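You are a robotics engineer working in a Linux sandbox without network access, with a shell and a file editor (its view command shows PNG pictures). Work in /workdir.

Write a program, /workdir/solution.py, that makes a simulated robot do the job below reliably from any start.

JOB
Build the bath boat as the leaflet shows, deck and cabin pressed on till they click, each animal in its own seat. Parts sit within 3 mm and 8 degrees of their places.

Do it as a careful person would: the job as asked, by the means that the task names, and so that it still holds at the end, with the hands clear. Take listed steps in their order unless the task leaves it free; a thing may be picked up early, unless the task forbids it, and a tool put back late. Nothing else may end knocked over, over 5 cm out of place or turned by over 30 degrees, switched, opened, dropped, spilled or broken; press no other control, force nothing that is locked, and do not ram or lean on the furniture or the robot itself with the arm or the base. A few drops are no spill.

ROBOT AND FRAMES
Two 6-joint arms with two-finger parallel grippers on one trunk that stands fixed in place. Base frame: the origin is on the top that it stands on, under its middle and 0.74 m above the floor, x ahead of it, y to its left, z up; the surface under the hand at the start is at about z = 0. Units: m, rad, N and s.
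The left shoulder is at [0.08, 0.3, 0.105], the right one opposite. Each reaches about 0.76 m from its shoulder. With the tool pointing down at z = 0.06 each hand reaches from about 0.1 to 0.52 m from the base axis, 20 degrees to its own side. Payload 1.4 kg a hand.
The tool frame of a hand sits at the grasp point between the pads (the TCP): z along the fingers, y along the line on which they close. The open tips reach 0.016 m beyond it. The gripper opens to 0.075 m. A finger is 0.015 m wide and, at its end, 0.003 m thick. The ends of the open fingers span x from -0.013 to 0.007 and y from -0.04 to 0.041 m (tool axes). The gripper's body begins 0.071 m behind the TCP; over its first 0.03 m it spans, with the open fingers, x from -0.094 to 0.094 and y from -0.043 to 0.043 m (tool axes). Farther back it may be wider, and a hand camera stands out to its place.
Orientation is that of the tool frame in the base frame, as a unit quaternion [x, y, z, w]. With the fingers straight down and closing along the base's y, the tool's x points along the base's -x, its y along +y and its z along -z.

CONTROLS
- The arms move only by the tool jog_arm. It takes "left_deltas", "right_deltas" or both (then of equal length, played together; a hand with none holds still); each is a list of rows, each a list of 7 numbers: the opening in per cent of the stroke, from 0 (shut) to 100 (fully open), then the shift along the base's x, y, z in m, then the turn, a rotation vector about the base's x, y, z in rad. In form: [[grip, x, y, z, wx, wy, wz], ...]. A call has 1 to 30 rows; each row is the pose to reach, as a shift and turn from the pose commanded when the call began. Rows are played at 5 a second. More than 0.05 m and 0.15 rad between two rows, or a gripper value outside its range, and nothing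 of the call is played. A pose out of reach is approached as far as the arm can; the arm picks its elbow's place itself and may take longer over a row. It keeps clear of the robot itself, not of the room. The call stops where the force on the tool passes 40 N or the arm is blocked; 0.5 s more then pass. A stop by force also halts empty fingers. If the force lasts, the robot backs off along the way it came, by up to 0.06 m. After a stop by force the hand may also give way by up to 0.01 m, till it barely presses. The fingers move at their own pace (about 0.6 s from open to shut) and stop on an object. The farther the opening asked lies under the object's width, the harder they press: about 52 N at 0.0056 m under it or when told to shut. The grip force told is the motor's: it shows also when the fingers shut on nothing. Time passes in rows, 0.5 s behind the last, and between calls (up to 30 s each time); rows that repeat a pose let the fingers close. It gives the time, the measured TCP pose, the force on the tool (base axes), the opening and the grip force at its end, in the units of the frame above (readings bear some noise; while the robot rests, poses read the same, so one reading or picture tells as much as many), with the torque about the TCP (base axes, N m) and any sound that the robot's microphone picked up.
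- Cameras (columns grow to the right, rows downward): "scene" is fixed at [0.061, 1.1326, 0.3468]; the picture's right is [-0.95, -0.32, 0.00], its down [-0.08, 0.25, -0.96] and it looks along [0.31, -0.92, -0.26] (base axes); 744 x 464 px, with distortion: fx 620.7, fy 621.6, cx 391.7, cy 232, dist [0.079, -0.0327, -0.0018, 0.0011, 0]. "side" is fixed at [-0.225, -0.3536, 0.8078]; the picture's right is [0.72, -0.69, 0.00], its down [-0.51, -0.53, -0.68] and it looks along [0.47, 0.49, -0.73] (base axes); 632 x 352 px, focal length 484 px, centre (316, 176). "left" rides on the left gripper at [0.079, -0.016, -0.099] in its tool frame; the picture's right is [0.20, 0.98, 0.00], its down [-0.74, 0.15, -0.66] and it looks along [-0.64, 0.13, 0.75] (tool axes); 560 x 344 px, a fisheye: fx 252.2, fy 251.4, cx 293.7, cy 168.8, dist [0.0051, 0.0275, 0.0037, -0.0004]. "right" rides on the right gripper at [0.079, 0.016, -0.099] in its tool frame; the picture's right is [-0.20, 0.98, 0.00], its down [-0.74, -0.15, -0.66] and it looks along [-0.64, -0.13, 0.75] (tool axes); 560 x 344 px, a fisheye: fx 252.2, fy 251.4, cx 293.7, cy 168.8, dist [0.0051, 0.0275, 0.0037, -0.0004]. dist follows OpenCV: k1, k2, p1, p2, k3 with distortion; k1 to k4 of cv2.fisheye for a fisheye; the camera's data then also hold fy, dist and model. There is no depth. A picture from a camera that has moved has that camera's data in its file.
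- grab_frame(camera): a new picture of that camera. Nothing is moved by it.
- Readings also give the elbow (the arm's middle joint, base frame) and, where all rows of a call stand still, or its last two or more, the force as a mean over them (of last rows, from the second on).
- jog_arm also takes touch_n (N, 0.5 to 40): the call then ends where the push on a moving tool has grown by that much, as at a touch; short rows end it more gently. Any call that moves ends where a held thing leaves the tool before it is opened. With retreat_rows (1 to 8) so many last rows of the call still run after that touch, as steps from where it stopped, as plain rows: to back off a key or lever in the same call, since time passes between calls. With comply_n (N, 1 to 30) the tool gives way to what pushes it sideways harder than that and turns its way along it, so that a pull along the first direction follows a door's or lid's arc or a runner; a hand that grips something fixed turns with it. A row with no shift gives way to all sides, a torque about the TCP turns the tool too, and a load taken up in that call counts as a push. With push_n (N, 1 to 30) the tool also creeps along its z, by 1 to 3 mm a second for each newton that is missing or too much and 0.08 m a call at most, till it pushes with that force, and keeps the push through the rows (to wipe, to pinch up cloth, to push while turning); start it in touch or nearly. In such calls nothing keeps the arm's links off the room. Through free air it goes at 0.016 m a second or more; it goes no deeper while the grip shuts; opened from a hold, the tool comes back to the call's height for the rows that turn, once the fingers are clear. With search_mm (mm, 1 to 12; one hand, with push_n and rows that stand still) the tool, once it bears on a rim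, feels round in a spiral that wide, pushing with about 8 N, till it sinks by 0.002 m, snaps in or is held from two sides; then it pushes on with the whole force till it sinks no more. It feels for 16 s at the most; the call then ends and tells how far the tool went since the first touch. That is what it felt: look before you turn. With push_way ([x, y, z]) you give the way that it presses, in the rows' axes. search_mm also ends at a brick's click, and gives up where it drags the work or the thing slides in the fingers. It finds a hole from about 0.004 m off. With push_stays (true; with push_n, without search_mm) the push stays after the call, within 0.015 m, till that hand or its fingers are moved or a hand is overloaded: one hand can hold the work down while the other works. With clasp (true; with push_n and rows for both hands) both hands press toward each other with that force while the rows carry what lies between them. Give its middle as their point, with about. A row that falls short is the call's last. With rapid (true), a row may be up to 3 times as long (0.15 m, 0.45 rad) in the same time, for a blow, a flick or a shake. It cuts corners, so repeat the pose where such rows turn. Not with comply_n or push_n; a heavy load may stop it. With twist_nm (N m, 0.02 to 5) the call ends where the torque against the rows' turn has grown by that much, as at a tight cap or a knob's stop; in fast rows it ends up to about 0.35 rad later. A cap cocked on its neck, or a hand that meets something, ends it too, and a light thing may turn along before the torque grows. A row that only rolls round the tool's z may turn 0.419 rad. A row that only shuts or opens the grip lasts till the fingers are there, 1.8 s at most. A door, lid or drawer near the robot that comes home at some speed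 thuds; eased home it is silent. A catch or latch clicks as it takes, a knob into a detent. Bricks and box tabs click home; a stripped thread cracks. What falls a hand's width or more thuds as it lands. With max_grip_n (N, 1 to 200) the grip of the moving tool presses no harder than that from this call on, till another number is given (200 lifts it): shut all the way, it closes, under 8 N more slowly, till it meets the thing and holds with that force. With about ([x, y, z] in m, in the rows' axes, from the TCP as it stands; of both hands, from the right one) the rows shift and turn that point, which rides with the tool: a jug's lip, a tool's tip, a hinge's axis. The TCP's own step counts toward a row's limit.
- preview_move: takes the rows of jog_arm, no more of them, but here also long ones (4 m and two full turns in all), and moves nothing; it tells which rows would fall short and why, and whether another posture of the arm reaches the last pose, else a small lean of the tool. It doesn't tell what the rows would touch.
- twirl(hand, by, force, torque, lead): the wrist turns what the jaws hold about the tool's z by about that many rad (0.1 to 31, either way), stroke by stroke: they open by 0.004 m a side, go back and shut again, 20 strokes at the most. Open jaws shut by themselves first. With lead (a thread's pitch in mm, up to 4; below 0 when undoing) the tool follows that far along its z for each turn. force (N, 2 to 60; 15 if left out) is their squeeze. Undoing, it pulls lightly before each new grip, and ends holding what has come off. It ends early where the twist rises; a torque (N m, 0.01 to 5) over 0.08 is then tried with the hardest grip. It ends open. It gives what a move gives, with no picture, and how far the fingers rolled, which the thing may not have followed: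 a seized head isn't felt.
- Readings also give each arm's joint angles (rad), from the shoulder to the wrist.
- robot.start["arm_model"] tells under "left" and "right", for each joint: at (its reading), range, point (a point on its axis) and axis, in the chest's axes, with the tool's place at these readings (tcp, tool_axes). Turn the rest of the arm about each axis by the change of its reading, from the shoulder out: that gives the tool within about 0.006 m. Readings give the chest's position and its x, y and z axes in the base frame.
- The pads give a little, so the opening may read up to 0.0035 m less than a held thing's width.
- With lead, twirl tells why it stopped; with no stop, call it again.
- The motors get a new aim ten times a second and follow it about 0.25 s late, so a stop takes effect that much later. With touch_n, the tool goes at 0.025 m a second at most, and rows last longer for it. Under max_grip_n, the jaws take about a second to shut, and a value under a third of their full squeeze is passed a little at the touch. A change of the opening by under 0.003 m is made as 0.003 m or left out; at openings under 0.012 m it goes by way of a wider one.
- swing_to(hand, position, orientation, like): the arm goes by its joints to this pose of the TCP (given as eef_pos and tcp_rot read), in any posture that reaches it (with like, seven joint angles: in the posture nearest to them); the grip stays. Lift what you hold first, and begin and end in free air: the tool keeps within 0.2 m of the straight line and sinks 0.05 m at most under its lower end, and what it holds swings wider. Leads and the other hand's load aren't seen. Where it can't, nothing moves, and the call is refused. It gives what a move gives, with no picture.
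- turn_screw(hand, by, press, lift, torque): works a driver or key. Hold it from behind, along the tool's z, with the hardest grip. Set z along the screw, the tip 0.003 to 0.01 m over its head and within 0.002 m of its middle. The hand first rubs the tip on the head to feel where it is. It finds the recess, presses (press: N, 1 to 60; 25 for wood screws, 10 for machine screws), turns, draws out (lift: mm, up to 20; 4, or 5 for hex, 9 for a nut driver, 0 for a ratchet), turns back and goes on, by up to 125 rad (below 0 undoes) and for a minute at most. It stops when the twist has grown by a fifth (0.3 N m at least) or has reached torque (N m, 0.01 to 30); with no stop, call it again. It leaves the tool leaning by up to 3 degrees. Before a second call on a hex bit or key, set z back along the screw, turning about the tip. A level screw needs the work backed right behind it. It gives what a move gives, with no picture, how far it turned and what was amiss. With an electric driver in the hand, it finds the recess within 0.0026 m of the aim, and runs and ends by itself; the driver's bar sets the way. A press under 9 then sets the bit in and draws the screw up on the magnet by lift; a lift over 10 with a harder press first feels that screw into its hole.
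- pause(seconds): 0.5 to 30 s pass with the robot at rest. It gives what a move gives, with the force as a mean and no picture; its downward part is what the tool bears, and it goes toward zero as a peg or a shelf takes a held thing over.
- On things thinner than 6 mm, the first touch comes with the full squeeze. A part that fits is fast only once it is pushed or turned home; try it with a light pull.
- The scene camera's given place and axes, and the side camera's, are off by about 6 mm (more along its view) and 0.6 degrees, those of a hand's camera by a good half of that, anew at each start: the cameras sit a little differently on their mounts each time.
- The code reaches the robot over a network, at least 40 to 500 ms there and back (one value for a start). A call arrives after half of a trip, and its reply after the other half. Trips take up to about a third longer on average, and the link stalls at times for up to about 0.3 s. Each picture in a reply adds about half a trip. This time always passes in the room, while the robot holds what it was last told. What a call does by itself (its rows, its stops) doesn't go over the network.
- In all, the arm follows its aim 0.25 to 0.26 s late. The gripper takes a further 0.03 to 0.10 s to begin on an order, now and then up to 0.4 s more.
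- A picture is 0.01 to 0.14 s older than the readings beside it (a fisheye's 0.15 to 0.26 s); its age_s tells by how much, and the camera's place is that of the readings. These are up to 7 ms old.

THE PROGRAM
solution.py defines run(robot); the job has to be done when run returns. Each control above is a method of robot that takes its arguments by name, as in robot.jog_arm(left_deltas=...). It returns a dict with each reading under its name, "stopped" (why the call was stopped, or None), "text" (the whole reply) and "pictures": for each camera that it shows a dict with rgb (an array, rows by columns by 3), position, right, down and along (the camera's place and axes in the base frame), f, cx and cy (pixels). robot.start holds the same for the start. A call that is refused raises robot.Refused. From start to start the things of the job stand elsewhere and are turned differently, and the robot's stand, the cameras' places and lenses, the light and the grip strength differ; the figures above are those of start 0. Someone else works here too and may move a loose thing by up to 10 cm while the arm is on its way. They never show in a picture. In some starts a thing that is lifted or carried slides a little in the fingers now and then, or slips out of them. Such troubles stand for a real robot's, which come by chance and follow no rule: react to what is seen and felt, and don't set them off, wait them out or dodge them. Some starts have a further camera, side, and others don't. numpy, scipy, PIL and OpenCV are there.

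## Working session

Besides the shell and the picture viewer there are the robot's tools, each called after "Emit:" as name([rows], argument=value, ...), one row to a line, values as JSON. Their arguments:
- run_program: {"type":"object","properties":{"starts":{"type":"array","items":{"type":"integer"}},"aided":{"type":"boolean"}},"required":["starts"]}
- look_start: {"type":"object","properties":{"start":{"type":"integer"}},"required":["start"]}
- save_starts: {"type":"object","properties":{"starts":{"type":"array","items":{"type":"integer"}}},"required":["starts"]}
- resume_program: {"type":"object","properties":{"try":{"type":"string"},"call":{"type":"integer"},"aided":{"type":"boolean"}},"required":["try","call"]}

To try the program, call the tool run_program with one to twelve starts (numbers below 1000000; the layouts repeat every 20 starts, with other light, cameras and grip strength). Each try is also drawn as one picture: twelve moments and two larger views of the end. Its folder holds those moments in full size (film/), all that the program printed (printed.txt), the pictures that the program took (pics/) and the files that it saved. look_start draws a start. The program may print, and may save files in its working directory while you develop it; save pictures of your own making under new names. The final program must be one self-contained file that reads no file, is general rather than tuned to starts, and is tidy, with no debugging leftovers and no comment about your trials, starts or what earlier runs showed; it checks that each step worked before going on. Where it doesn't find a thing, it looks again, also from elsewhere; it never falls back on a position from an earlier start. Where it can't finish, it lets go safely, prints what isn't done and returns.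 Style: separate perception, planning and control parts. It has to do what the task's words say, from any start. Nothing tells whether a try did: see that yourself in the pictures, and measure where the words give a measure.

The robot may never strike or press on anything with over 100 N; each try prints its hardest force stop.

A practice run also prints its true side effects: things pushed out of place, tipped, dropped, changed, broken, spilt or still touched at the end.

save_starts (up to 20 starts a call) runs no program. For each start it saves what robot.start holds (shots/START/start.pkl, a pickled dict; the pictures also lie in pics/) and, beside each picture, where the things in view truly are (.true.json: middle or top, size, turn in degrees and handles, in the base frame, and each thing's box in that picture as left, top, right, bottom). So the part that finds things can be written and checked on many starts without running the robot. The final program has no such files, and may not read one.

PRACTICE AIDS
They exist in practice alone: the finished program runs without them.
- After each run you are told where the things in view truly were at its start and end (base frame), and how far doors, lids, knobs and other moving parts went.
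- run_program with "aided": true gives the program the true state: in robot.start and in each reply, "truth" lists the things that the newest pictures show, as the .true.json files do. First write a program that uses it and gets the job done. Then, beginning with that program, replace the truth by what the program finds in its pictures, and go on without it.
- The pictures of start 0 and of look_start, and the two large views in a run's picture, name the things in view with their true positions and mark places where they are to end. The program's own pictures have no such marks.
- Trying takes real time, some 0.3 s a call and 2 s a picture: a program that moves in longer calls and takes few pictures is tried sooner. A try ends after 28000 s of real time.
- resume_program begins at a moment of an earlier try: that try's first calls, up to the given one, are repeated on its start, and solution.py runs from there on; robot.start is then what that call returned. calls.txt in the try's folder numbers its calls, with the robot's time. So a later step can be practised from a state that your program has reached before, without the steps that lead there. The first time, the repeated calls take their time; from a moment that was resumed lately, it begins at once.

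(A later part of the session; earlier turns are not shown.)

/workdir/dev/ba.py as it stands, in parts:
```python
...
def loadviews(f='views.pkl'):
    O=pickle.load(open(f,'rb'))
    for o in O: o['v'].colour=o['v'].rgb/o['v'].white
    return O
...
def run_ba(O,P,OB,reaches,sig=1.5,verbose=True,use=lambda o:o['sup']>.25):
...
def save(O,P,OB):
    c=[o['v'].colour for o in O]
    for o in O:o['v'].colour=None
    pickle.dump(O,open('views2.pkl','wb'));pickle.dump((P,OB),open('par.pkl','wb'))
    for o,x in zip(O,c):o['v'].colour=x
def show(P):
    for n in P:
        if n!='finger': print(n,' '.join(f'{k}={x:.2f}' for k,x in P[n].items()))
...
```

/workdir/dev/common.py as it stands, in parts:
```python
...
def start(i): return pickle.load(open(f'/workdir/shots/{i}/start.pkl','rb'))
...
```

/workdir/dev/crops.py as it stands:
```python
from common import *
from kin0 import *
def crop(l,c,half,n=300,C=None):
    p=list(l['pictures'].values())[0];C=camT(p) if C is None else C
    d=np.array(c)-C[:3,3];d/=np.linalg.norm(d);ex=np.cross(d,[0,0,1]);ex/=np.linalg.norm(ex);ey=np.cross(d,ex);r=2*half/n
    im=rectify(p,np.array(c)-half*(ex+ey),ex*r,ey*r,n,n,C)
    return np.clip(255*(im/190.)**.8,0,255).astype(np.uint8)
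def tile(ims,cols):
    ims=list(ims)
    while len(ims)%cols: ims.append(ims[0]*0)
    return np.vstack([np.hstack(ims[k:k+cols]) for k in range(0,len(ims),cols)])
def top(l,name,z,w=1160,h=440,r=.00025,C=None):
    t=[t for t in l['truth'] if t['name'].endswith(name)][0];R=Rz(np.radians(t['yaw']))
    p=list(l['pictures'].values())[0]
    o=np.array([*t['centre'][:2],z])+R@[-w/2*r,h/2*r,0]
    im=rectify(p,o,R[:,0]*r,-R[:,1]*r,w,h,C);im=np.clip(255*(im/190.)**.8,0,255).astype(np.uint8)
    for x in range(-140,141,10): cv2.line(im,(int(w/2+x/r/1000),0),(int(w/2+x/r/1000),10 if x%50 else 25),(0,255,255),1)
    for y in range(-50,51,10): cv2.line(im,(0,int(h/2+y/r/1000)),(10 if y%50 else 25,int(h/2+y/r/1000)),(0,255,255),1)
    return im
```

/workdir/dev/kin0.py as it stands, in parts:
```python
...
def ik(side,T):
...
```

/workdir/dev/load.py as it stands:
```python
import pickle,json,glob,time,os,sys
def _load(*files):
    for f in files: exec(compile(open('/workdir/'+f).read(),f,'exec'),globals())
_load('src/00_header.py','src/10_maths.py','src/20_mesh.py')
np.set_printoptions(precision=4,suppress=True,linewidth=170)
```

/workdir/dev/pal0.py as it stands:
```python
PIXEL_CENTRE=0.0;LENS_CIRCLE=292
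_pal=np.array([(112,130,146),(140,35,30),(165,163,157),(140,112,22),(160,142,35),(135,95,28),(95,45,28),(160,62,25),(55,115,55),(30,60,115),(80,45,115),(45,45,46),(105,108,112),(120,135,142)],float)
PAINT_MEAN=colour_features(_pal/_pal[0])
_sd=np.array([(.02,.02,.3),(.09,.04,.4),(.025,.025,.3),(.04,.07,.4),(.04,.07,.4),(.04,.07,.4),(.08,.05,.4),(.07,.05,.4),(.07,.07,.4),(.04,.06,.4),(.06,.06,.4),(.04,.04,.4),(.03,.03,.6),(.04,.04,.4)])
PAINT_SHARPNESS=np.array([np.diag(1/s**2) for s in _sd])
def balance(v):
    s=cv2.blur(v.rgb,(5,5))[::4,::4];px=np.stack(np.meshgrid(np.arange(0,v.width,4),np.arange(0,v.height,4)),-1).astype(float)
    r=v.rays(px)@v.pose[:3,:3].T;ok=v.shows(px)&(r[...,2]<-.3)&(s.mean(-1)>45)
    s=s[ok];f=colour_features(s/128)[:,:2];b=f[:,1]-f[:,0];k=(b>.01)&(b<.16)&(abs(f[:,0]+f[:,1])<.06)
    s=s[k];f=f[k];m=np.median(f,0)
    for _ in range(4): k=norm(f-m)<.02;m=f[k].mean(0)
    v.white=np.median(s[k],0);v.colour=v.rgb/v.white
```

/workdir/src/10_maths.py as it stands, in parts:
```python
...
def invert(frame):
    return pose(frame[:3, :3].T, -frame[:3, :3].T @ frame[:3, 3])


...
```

View /workdir/dev/v/a.png

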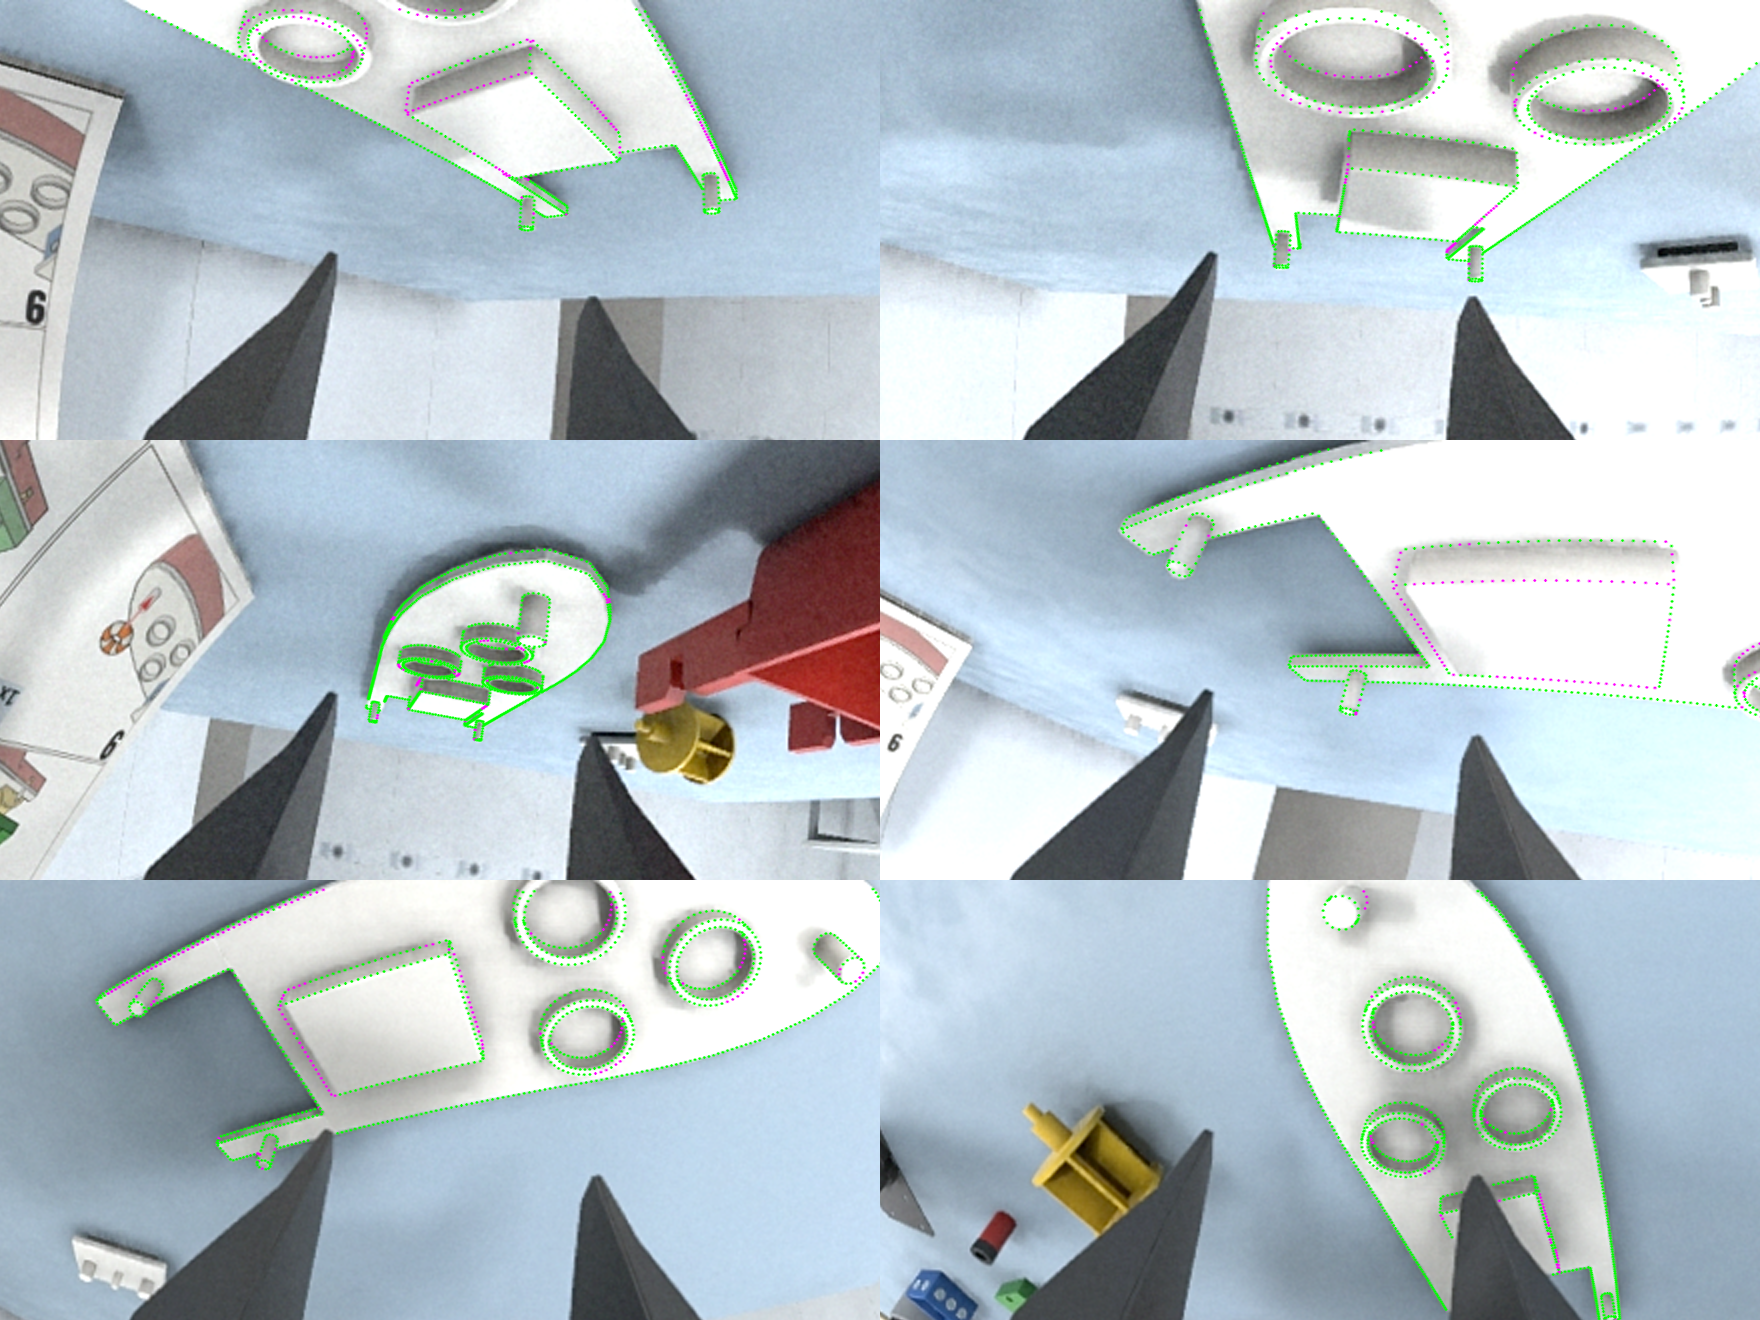

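View /workdir/dev/v/b.png

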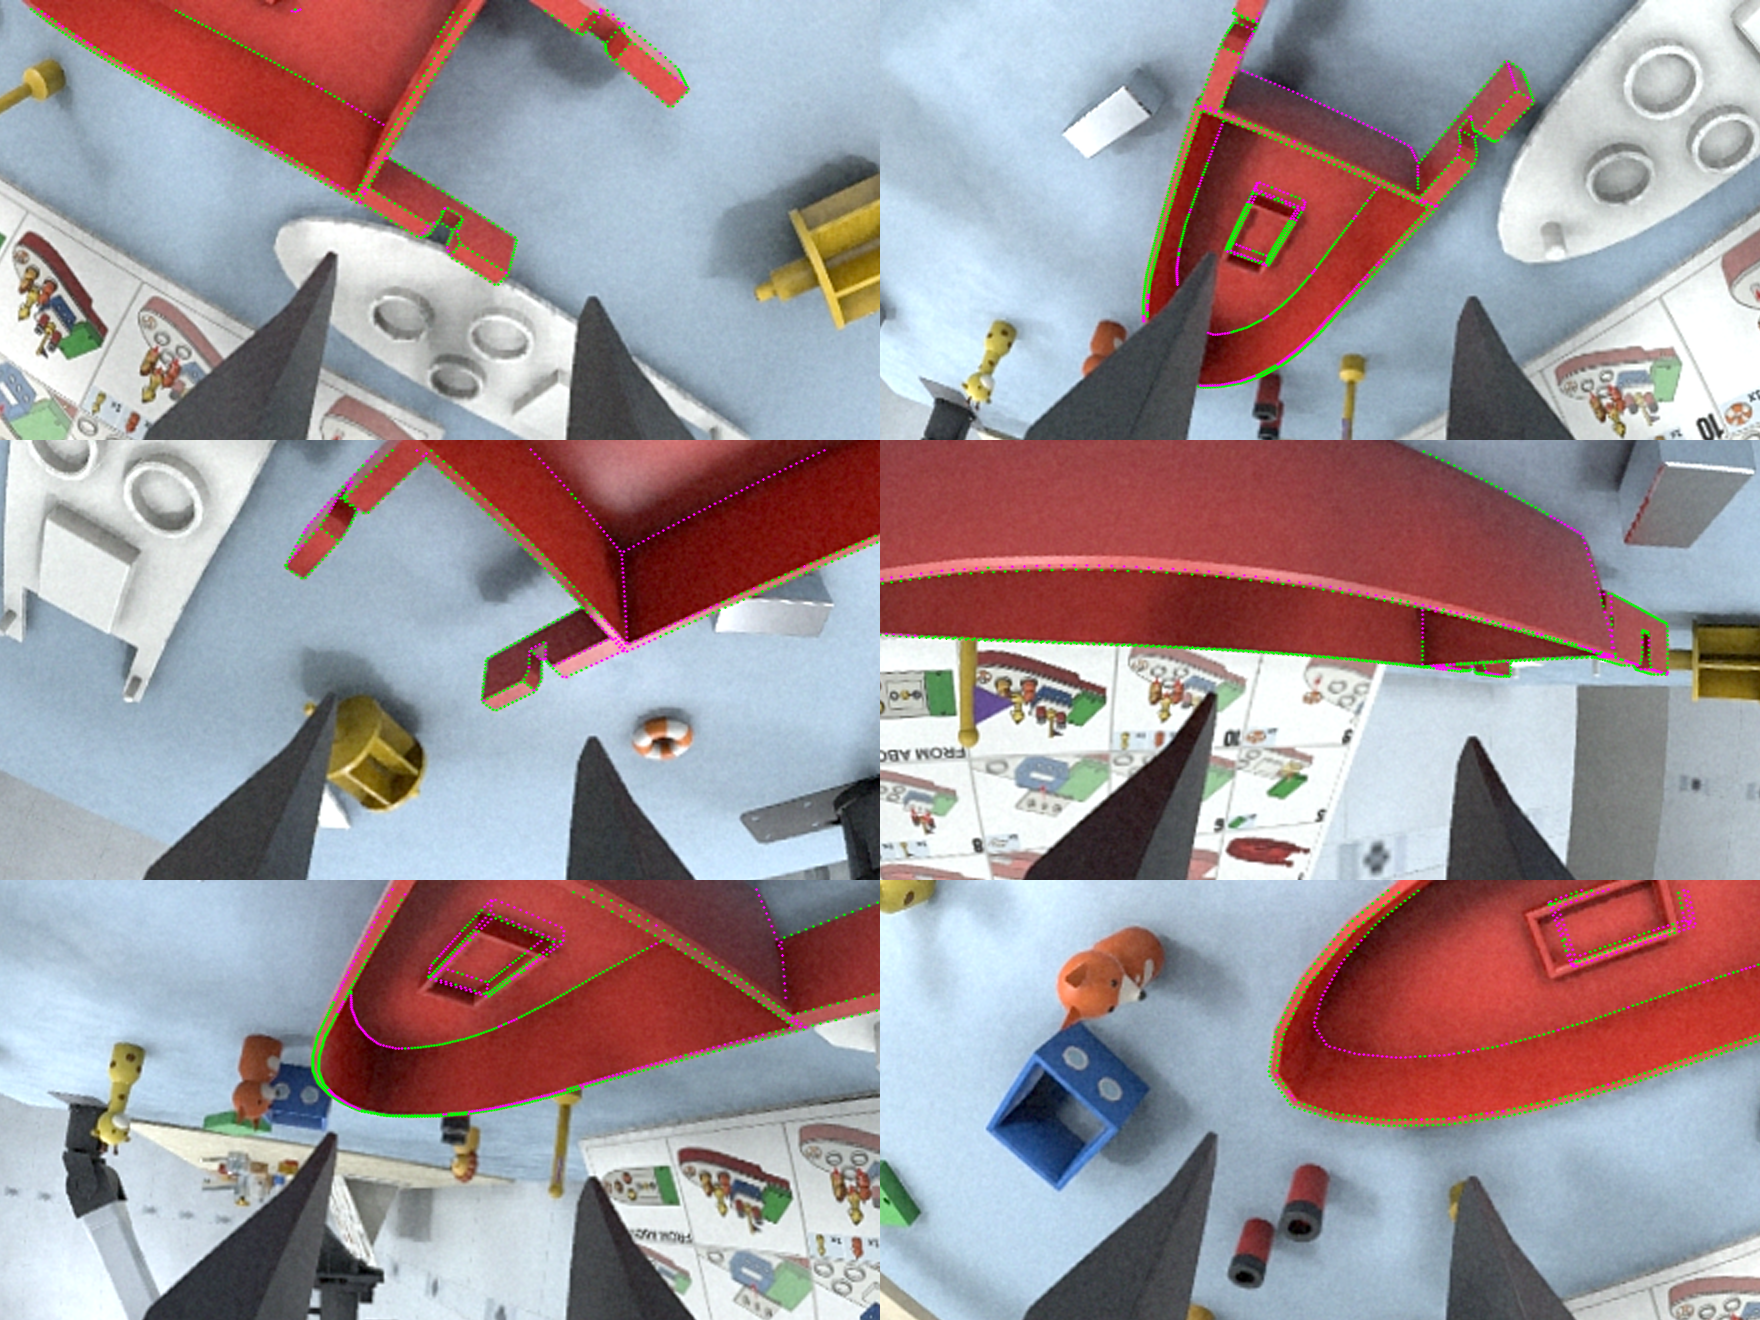

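```bash
cd /workdir/dev && cat > t4.py <<'E'
from ba import *
O=loadviews('views2.pkl');P,OB=pickle.load(open('par.pkl','rb'))
P['hull'].update(fx=7.5,fl=45.5,fw=19.5,ft=2.5,fz=9,floor=3);P['hood'].update(hx=0,hy=40,hr=3.5)
P['deck'].update(bw=41)
run_ba(O,P,OB,(5,4,3,3,2,2));show(P);save(O,P,OB)
E
time python3 t4.py
```

```text
5 hull 0.59/0.46 deck 0.54/0.56 ballast 0.59/0.49 wheel 0.60/0.51 hood 0.52/0.53 cabin 0.68/0.54 roof 0.56/0.58 funnel 0.49/0.62 mast 0.41/0.64 buoy 0.64/0.55 lion 0.57/0.64 fox 0.65/0.53 giraffe 0.66/0.57
4 hull 0.58/0.44 deck 0.51/0.55 ballast 0.51/0.45 wheel 0.60/0.48 hood 0.68/0.50 cabin 0.60/0.53 roof 0.50/0.58 funnel 0.47/0.57 mast 0.47/0.60 buoy 0.64/0.48 lion 0.53/0.63 fox 0.59/0.47 giraffe 0.59/0.49
3 hull 0.55/0.42 deck 0.47/0.53 ballast 0.44/0.43 wheel 0.55/0.46 hood 0.56/0.50 cabin 0.52/0.51 roof 0.48/0.56 funnel 0.42/0.56 mast 0.42/0.60 buoy 0.51/0.46 lion 0.49/0.62 fox 0.52/0.46 giraffe 0.53/0.48
3 hull 0.53/0.42 deck 0.46/0.54 ballast 0.43/0.44 wheel 0.54/0.47 hood 0.48/0.52 cabin 0.50/0.52 roof 0.47/0.56 funnel 0.39/0.58 mast 0.40/0.60 buoy 0.49/0.50 lion 0.49/0.62 fox 0.51/0.48 giraffe 0.52/0.52
2 hull 0.48/0.39 deck 0.43/0.51 ballast 0.40/0.41 wheel 0.48/0.44 hood 0.41/0.51 cabin 0.43/0.49 roof 0.46/0.54 funnel 0.36/0.56 mast 0.37/0.59 buoy 0.41/0.47 lion 0.45/0.60 fox 0.45/0.45 giraffe 0.46/0.50
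2 hull 0.45/0.40 deck 0.41/0.51 ballast 0.38/0.42 wheel 0.46/0.45 hood 0.33/0.57 cabin 0.41/0.50 roof 0.45/0.54 funnel 0.32/0.58 mast 0.35/0.62 buoy 0.40/0.50 lion 0.44/0.60 fox 0.44/0.48 giraffe 0.45/0.51
hull xt=-79.01 y0=45.45 y1=45.54 y2=44.17 y3=41.58 y4=36.57 y5=28.51 y6=18.49 y7=7.25 xb=132.11 sx=0.94 sy=0.84 xtb=-71.69 wall=2.52 floor=4.23 fx=9.09 fl=44.98 fw=19.47 ft=2.50 fz=9.99 ay=37.55 ao=44.45 az=19.34 xs=-107.56 sw=3.53 sc=5.98 sz=26.69 scz=35.85 xe=-132.50
deck xt=-78.88 y0=45.80 y1=45.90 y2=44.61 y3=42.05 y4=37.15 y5=29.12 y6=19.41 y7=7.14 xb=132.89 z0=4.99 z1=9.31 ay=34.12 xe=-133.00 bx=-38.19 bl=51.63 bw=39.30 bz=19.16 px=-107.13 py=39.94 pr=2.88 pz=23.15 sx1=22.09 sy1=21.54 sx2=64.13 ro=15.31 ri=12.62 rz=16.03 qx=107.04 qr=4.77 qz=25.32 lip=18.07
ballast l=43.06 w=16.86 h=15.85
wheel r=22.99 y1=21.04 y0=18.00 hr=5.95 hy=36.84 ar=2.92 ay=44.64 pr=22.17 pt=1.00
hood l=51.78 w=91.91 h=15.58 hx=2.53 hy=41.94 hr=0.43
cabin l=59.80 w=47.78 h=33.35 t=3.13 pz=19.59 pr=5.88 px=16.96 py=10.01
roof l=67.78 w=53.62 z0=6.65 z1=10.81 pl=47.08 pw=19.49 px=22.14 pr=4.83 pz=23.17 mr=2.81 mz=23.25
funnel r=8.73 rb=9.25 zb=25.91 h=34.05 ri=5.15
mast r=8.79 z1=13.46 z2=18.45 pr=3.41 bz=67.86 br=4.52 fx=-24.78 fz0=46.92 fz1=64.88 fzt=55.81
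buoy R=10.80 r=5.03 ph=0.00
lion r=11.84 z1=19.40 r2=7.74 z2=26.52 hz=35.61 hr=12.07 mx=-1.95 mR=12.52 mr=5.00 sx=9.96 sz=32.72 nx=13.22 nz=34.76 ex=10.44 ey=4.90 ez=39.59
fox r=11.76 z1=19.51 r2=7.76 z2=26.51 hz=35.78 hr=12.01 ex0=-0.00 ey0=6.88 ez0=44.79 ex1=0.05 ey1=8.90 ez1=54.60 er=3.01 sz=33.33 sr=6.94 nx=18.88 nz=32.91 ex=10.49 ey=4.91 ez=39.65 bz=13.18
giraffe r=11.84 z1=19.70 r2=7.34 z2=27.00 nr=5.49 hx=0.03 hz=57.62 hr=12.08 sx=10.03 sz=53.59 sa=7.17 sb=6.92 sc=5.54 ax=-0.88 ay=13.15 az=63.67 ox=0.15 oy=4.41 oz=70.03 ex=11.43 ey=4.44 ez=56.96
real	0m56.287s
user	0m52.727s
sys	0m1.655s
```

```bash
cd /workdir/dev && python3 - <<'E'
from common import *
s=start(0)
print(s.keys())
import pprint
pprint.pprint(s['arm_model']['left'])
print(s['text'][:3000])
E
```

```text
dict_keys(['stopped', 'text', 'time_s', 'left_eef_pos', 'left_tcp_rot', 'left_wrist_force', 'left_wrist_torque', 'left_width', 'left_grip_force', 'left_joint angles', 'left_elbow', 'right_eef_pos', 'right_tcp_rot', 'right_wrist_force', 'right_wrist_torque', 'right_width', 'right_grip_force', 'right_joint angles', 'right_elbow', 'chest position', 'chest axes', 'pictures', 'arm_model'])
{'at': [0.0096, 0.44157, 0.0, 1.32279, 1.38911, 1.55858, 0.01449],
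 'axis': [[0.0, 0.0, -1.0],
          [0.0096, 1.0, 0.0],
          [0.0, 0.0, 0.0],
          [0.0096, 1.0, 0.0],
          [0.0096, 1.0, 0.0],
          [0.9999, -0.0096, -0.0118],
          [0.0119, 0.0121, 0.9999]],
 'point': [[0.06, 0.3, -0.0409],
           [0.08, 0.2998, 0.0],
           [0.08, 0.2998, 0.0],
           [0.1928, 0.2987, 0.2387],
           [0.4448, 0.2963, 0.2505],
           [0.4834, 0.296, 0.176],
           [0.4435, 0.2959, 0.1412]],
 'range': [[-2.58309, 3.01942],
           [-1.53589, 2.05949],
           [0.0, 0.0],
           [0.03491, 3.05433],
           [-1.53589, 1.53589],
           [0.03491, 3.10669],
           [-2.05949, 2.05949]],
 'slides': [False, False, False, False, False, False, False],
 'tcp': [0.3979, 0.2941, 0.0107],
 'tool_axes': [[-0.9999, -0.0049, 0.0119],
               [-0.0051, 0.9999, -0.012],
               [-0.0119, -0.0121, -0.9999]]}
time_s: 0.0
left_eef_pos: [0.3979, 0.2941, 0.1156]
left_tcp_rot: [-0.003, 1.0, -0.006, -0.006]
left_wrist_force: [0.2, -0.5, 0.0]
left_wrist_torque: [-0.05, -0.03, -0.01]
left_width: 0.0751
left_grip_force: 0.1
left_joint angles: [0.009, 0.442, 0.0, 1.323, 1.389, 1.559, 0.014]
left_elbow: [0.1929, 0.2991, 0.344]
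right_eef_pos: [0.3979, -0.2948, 0.1221]
right_tcp_rot: [0.003, 1.0, 0.005, -0.01]
right_wrist_force: [0.0, 0.1, -0.7]
right_wrist_torque: [0.01, 0.0, 0.01]
right_width: 0.0751
right_grip_force: 0.0
right_joint angles: [0.009, 0.452, 0.0, 1.283, 1.428, 1.56, 0.014]
right_elbow: [0.1949, -0.299, 0.343]
chest position: [-0.0, -0.0001, 0.105]
chest axes: [[1.0, 0.0, 0.0], [0.0, 1.0, 0.0], [0.0, 0.0, 1.0]]
```

```bash
cd /workdir/dev && cat > armfit.py <<'E'
from ba_init import *
import kin0
from scipy.optimize import least_squares
O=pickle.load(open('views2.pkl','rb'))
D=[dict(st=o['st'],side=o['side'],q=o['q'],T=o['T'],C=o['v'].pose,mount=o['mount'],cov=o['cov'],sup=o['sup'],cmd=o['cmd'],tag=o['tag']) for o in O]
pickle.dump(D,open('armdata.pkl','wb'))
for st,side in ((13,'left'),(13,'right'),(8,'left'),(8,'right')):
    d=[o for o in D if o['st']==st and o['side']==side and o['sup']>.3]
    print(st,side,len(d))
    for o in d[::3]:
        Tt=o['C']@invert(o['mount']);qt=kin0.ik(side,Tt);qr=kin0.ik(side,o['T']);qc=kin0.ik(side,o['cmd'])
        if qt is None or qr is None: continue
        print(o['tag'][:5].ljust(5),qr.round(2),((qt-qr)*1000).round(),((qc-qr)*1000).round(),(np.sqrt(np.diag(o['cov']))*1000).round(1)[[0,3]])
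E
python3 armfit.py
```

```text
13 left 136
hull  [-0.4   0.35  1.6   1.02  1.38 -0.05] [ -3.  26. -30.  39. -15.  14.] [ -2. -25.   7.  -5. -16. -10.] [0.2 0.8]
hull  [-0.56 -0.25  2.41  0.3   0.96 -0.67] [ 5. 17. -7. 16. -9. 23.] [ -8.   8. -16.  16. -18. -10.] [0.1 0.5]
hull  [ 0.08 -0.08  2.17  0.71  2.38  0.93] [ -9.  16. -14.  21. -16.   7.] [  4.   8. -15. -15.  20.  10.] [0.2 0.8]
hull  [-0.63  0.28  1.71  1.37  1.45  1.87] [ -1.  16. -18.  18. -20.  14.] [  4.  14.   1.   9. -14. -12.] [0.3 0.9]
hull  [ 0.36 -0.31  2.5   0.22  2.32  0.48] [-12.  16.  -2.   3. -10.   0.] [  5. -10.  14. -20.  17. -13.] [0.1 0.5]
hull  [-0.23 -0.35  2.45  0.33  1.01 -0.63] [ 1. 20. -9. 17. -4. 16.] [ -8.  -7.  11. -18. -22.  -9.] [0.2 0.6]
hull  [ 0.18  0.31  1.68  1.32  0.98 -1.86] [-10.  18. -26.  27.   5.  11.] [  3.  17. -17.  10. -17.  -8.] [0.2 1. ]
hull  [ 0.46 -0.28  2.41  0.24  1.98  0.41] [-17.  13.  -3.  13. -16.  -5.] [  7. -13.  17. -24.  17.   8.] [0.1 0.5]
hull  [0.34 0.33 1.56 1.45 1.89 1.87] [-10.  20. -29.  26.  -4.   9.] [  3.  16. -10.   8.  18.  12.] [0.3 1.2]
deck  [-0.59  0.34  1.72  0.41  1.33 -0.58] [  5.  21. -26.  43. -10.  20.] [ -6.  19. -15.  12. -14. -12.] [0.2 1.3]
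deck  [-0.63  0.93  0.65  1.24  1.27 -0.47] [   3.   67. -118.   88.  -17.   16.] [ -4.  31. -25.  14. -14.   9.] [0.5 2.6]
deck  [-0.41  0.91  0.76  1.28  2.33  1.22] [ -2.  55. -99.  79. -24.  17.] [ 3. 20.  6.  5. 17.  6.] [0.2 1.4]
deck  [-0.07  0.63  1.2   1.09  2.22  0.79] [ -5.  25. -41.  43. -17.  13.] [  3.  19.   5.   3. -14.  -9.] [0.3 1.3]
deck  [-0.22  0.25  1.86  0.36  1.62 -0.01] [ -2.  21. -21.  35. -13.  16.] [ -3. -25.  20. -25. -13. -12.] [0.2 1.2]
deck  [-0.07  0.76  1.    1.33  1.58 -1.06] [ -2.  35. -66.  58.  -9.  12.] [ 0. 19. -7.  3.  9. 11.] [0.4 1.1]
deck  [-0.45  0.63  1.17  1.41  1.54  1.74] [ -3.  28. -45.  39. -19.  15.] [  5.  16. -17.  10.  -8.   4.] [0.3 1.4]
paddl [-0.86  0.17  1.84  0.76  1.35 -0.03] [  1.  18. -14.  30. -19.  23.] [  8.   5.  11. -15.  13.  11.] [0.2 1.1]
paddl [-0.98  0.15  1.97  0.67  0.8  -0.78] [  4.  17.  -8.  18. -14.  29.] [ 7. 11. -9.  1. 16. -5.] [0.1 0.5]
paddl [-0.56  0.46  1.37  1.25  1.98  0.43] [ -1.  24. -33.  42. -25.  19.] [  5.  15.  -8. -14.  12.   6.] [0.3 1.6]
roof  [-0.9   0.3   1.75  0.56  1.82  0.36] [  4.  23. -23.  47. -21.  31.] [ 6. 10. 17.  8. -8.  7.] [0.3 2.8]
roof  [-0.98  0.77  0.95  1.38  1.88  0.96] [ 11.  33. -44.  48. -24.  19.] [ -2.   9.   8.   6. -12.  10.] [1.2 8.9]
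roof  [-1.18  0.16  2.13  0.12  0.86 -0.61] [ 12.  19.  -4.  17. -10.  35.] [ -6.  17. -16.  14. -20. -12.] [0.1 0.8]
buoy  [-0.5   0.13  2.01  1.46  1.24 -1.83] [  5.  20. -21.  18. -14.  10.] [-7.  6. -9. -6.  9.  7.] [0.3 1.3]
buoy  [-0.49 -0.12  2.16  0.96  1.83  0.35] [ -1.  21. -19.  29. -25.  19.] [ 5.  7.  7. 11. 10.  7.] [0.2 1. ]
weigh [-0.54 -0.04  2.14  1.27  1.56  1.72] [  3.  18. -16.  15. -18.  19.] [  5.   9. -13.   7.  -8.  -8.] [0.2 1. ]
weigh [-0.33 -0.22  2.21  0.88  1.49  0.28] [ -3.  19. -15.  23. -14.  17.] [  0.   4.  16.  11. -14.  -9.] [0.2 0.7]
mast  [-0.01  0.4   1.63  0.78  0.71 -0.87] [ -8.  20. -32.  47.   1.   5.] [  4.  18. -17. -12. -21.  11.] [0.3 1.7]
mast  [0.34 0.58 1.41 0.85 2.11 0.59] [ -5.  20. -31.  39. -10.   4.] [ 0. 16. -9. 10. 16. 11.] [0.2 0.6]
mast  [ 0.43  0.74  0.98  1.41  1.49 -1.23] [ -5.  33. -55.  51.   1.   9.] [ -6.  15. -18.  13.   5.  -9.] [0.2 1.5]
mast  [-0.04  0.81  1.07  1.42  1.29  1.32] [ -6.  24. -51.  40.  -3.  13.] [  5.  11.  16.  -2. -12.  -9.] [0.2 1.5]
funne [ 0.56  0.41  1.67  0.53  1.41 -0.63] [-12.  18. -19.  39.   3.   1.] [  6. -25.   8.  -8. -13.  -9.] [0.1 1. ]
funne [ 0.53  0.64  1.28  1.22  1.25 -1.8 ] [ -9.  26. -36.  45.  11.   7.] [  2. -29.  14. -11. -16.  -8.] [0.2 1. ]
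lion  [0.49 0.75 1.08 0.86 1.62 1.14] [ -8.  26. -39.  47.  -1.   1.] [ 5. 13. -0. 17. -4. 16.] [0.5 1.3]
lion  [0.63 1.03 0.62 0.95 1.65 0.09] [  -6.   78. -142.  108.   -1.    2.] [ -4.  17.   3.  -3. -10. -10.] [0.7 5.2]
lion  [ 0.74  0.88  0.82  1.06  1.5  -1.24] [ -6.  45. -71.  71.   5.  -1.] [ -0.  20.   3.   8. -10.  -6.] [0.7 8.9]
lion  [ 0.85  0.9   0.86  1.32  1.86 -1.94] [-11.  32. -44.  49.  11.   5.] [  5.  22. -12.   6. -12.  14.] [0.3 2.1]
cabin [-1.07  0.27  1.86  0.51  1.17 -0.65] [  2.  23. -11.  29. -18.  26.] [  4. -24. -13.  -8.   9.   8.] [0.1 1. ]
cabin [-1.06  0.02  2.25 -0.01  1.3  -0.15] [ 11.  17.  -5.  26. -10.  31.] [ -4.   9.   4. -13.  -5.   8.] [0.2 0.9]
cabin [-1.17  0.62  1.25  1.4   1.58  1.75] [  7.  23. -17.  27. -34.  15.] [-6. 11.  9. -6.  9. 10.] [0.6 1.9]
fox   [ 0.74 -0.26  2.33  0.45  1.55 -0.61] [-18.  15.  -4.  24.  -4.  -9.] [ 12. -13.  13. -16.  15.  10.] [0.2 1.2]
fox   [ 1.02 -0.5   2.63  0.35  2.45  1.04] [-20.   6.  17. -21. -11. -30.] [ -3.   9. -17.   3. -12.  -8.] [0.2 0.4]
fox   [ 0.46 -0.49  2.58  0.36  1.71  1.3 ] [-11.  16.  -0.   8.  -5.  -2.] [  7.   4.   9. -12.  -0.   2.] [0.2 1. ]
giraf [ 1.    0.28  1.75  1.46  1.1  -1.95] [-17.  17.  -9.  21.  23.   5.] [ 11.  17. -20.  14.  -5.  12.] [0.9 2.4]
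giraf [ 1.14  0.29  1.79  0.94  1.64 -0.31] [-19.  13.  -2.  26.   8.  -4.] [ 7. 17.  4. -5.  9.  9.] [0.1 1.5]
giraf [1.02 0.2  1.89 1.01 2.02 0.93] [-18.  11.   0.  14.   5.  -1.] [  8.  15.   1.   9. -10.  10.] [0.1 0.5]
giraf [1.16 0.24 1.92 1.31 2.28 1.94] [-19.  10.   3.   4.  11.   1.] [  7.  16. -12.  10.  19.  12.] [0.1 0.9]
13 right 10
hood  [0.07 0.13 2.01 0.96 1.32 0.16] [  1.  56. -58.  66.  13.  11.] [  8. -22.  14. -13. -11.  14.] [0.4 1.7]
hood  [ 0.48 -0.26  2.28  0.92  2.    1.28] [-20.  54. -32.  33.  -1. -14.] [ -2.  10. -13.   6.  -4.  11.] [1.  8.6]
hood  [0.47 0.06 2.08 1.22 2.04 1.97] [-16.  49. -48.  43.   4. -10.] [ 49. -35.  13. -11.  45.   5.] [1.1 8.8]
hood  [ 0.58 -0.31  2.36  0.96  1.34 -1.81] [-35.  55. -28.  38.  14. -24.] [ 36.  60. -63.  81.  10. -28.] [0.3 1.5]
8 left 39
cabin [ 0.95 -0.01  2.16  1.08  1.25  0.62] [-46.  20.  -6.  41.  14.  17.] [  8.   7. -17.  -8.  16.  14.] [0.3 0.9]
cabin [ 0.84 -0.32  2.48  0.78  1.08  0.66] [-56.  32.  -9.  55.  -2.  -7.] [ -8.   8.  12. -12. -17.  -9.] [0.3 0.9]
deck  [-0.01  0.72  1.15  1.2   2.41  1.39] [-14.  48. -78.  69. -18.  45.] [  3.  24. -24.  15.  20.  10.] [0.2 1.7]
deck  [-0.2   0.74  0.99  1.12  1.72  0.45] [ -4.  55. -93.  83. -16.  56.] [ -6.  20. -10.  -7.  -8.  -5.] [0.3 2.7]
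deck  [-0.27  0.37  1.8   0.24  1.4  -0.1 ] [ -7.  37. -46.  66. -21.  57.] [ -5. -28.  17. -20. -14.  -6.] [0.1 1.3]
deck  [-0.39  0.54  1.4   0.96  0.87 -1.39] [ -5.  44. -60.  63. -17.  57.] [ -2.  -1.   5.  12. -19. -11.] [0.3 0.8]
deck  [-0.49  0.52  1.45  0.99  0.95 -1.29] [ -3.  41. -53.  56. -19.  59.] [ -3. -26.  14. -14. -14.  10.] [0.2 0.6]
deck  [-0.31  0.63  1.19  1.02  1.65 -0.08] [-10.  45. -70.  70. -22.  55.] [  8.  20. -17.   7.  12.  13.] [0.2 2.4]
deck  [-0.22  0.43  1.55  0.88  2.21  1.19] [ -5.  38. -51.  59. -24.  53.] [ -7.  17. -13.   8. -13.   4.] [0.4 1.9]
deck  [-0.32  0.63  1.21  1.32  2.07  1.73] [ -6.  50. -79.  70. -25.  55.] [  0.  26. -19.  14.  16.  11.] [0.2 1.9]
deck  [-0.39  0.53  1.35  1.4   1.49 -1.94] [ -7.  45. -61.  57. -26.  53.] [  1. -31.  21. -15.   8.   9.] [0.3 2.6]
deck  [-0.66  0.5   1.35  1.05  1.19 -0.65] [  1.  44. -56.  59. -24.  64.] [ -5.  22. -19.  11. -13. -10.] [0.4 1.3]
deck  [-0.28  0.3   1.77  0.86  2.46  1.32] [ -5.  41. -49.  61. -23.  63.] [ -0.  15.   9.  12. -11.   3.] [0.4 2. ]
8 right 35
lion  [ 0.8  -0.01  2.24  0.96  0.93  0.27] [ -46.   78.  -56.   92.   56. -103.] [  5.  -8.   3.  -9. -13.   7.] [0.7 1.8]
lion  [ 0.92 -0.13  2.26  0.9   1.14  0.63] [ -54.   77.  -43.   82.   46. -110.] [  8. -16.  15. -13.  13.  15.] [0.4 1.6]
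lion  [ 1.02 -0.04  2.12  1.09  0.74 -1.  ] [ -57.   74.  -46.  113.   56. -129.] [  8.   8. -12.   8.  11.  -5.] [0.3 1.2]
lion  [ 1.   -0.46  2.4   1.07  0.71 -1.36] [ -87.  100.  -33.  121.   43. -179.] [  9.  -6.  12. -14.  15.   1.] [0.3 1.3]
fox   [ 1.12 -0.45  2.45  0.7   1.14 -1.78] [ -85.   71.  -18.   79.   14. -138.] [ 10.   5.   0. -18.  11.  -4.] [0.3 1.3]
fox   [ 1.19  0.03  2.03  0.67  1.52 -0.03] [ -64.   28.   29.   15.   -0. -105.] [ -5. -12.   8. -11. -11.   3.] [0.3 1.8]
fox   [ 0.97 -0.67  2.69  0.2   1.04 -0.66] [ -78.  101.  -19.   54.  -20. -130.] [-2.  8.  6. 11. -2. 13.] [0.3 0.8]
giraf [ 1.37  0.38  1.67  0.72  1.6  -0.63] [-44.  42. -22.  81.  39. -95.] [  4.  19.   6.   6. -11.  -6.] [0.2 1.3]
giraf [ 1.42  0.47  1.48  1.07  1.6  -0.96] [-41.  41. -21.  80.  51. -91.] [  3.  21. -17.   7.   9.   9.] [0.3 1.2]
cabin [ 1.38  0.66  1.17  1.41  0.91 -1.42] [ -42.   55.  -46.  116.   52. -107.] [ -7. -12.  -7.   4. -14.  -8.] [0.4 3.3]
hood  [1.29 0.86 0.83 1.18 1.86 0.37] [ -24.   81. -106.  121.   48.  -78.] [ -6.  23. -12.   6.  -9.  -8.] [0.2 1.3]
mast  [ 1.27  0.72  1.16  0.71  1.5  -1.29] [   3.   87. -105.  125.   74.  -27.] [ -5.  21. -21.  16.  12.  -7.] [0.3 1.1]
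```

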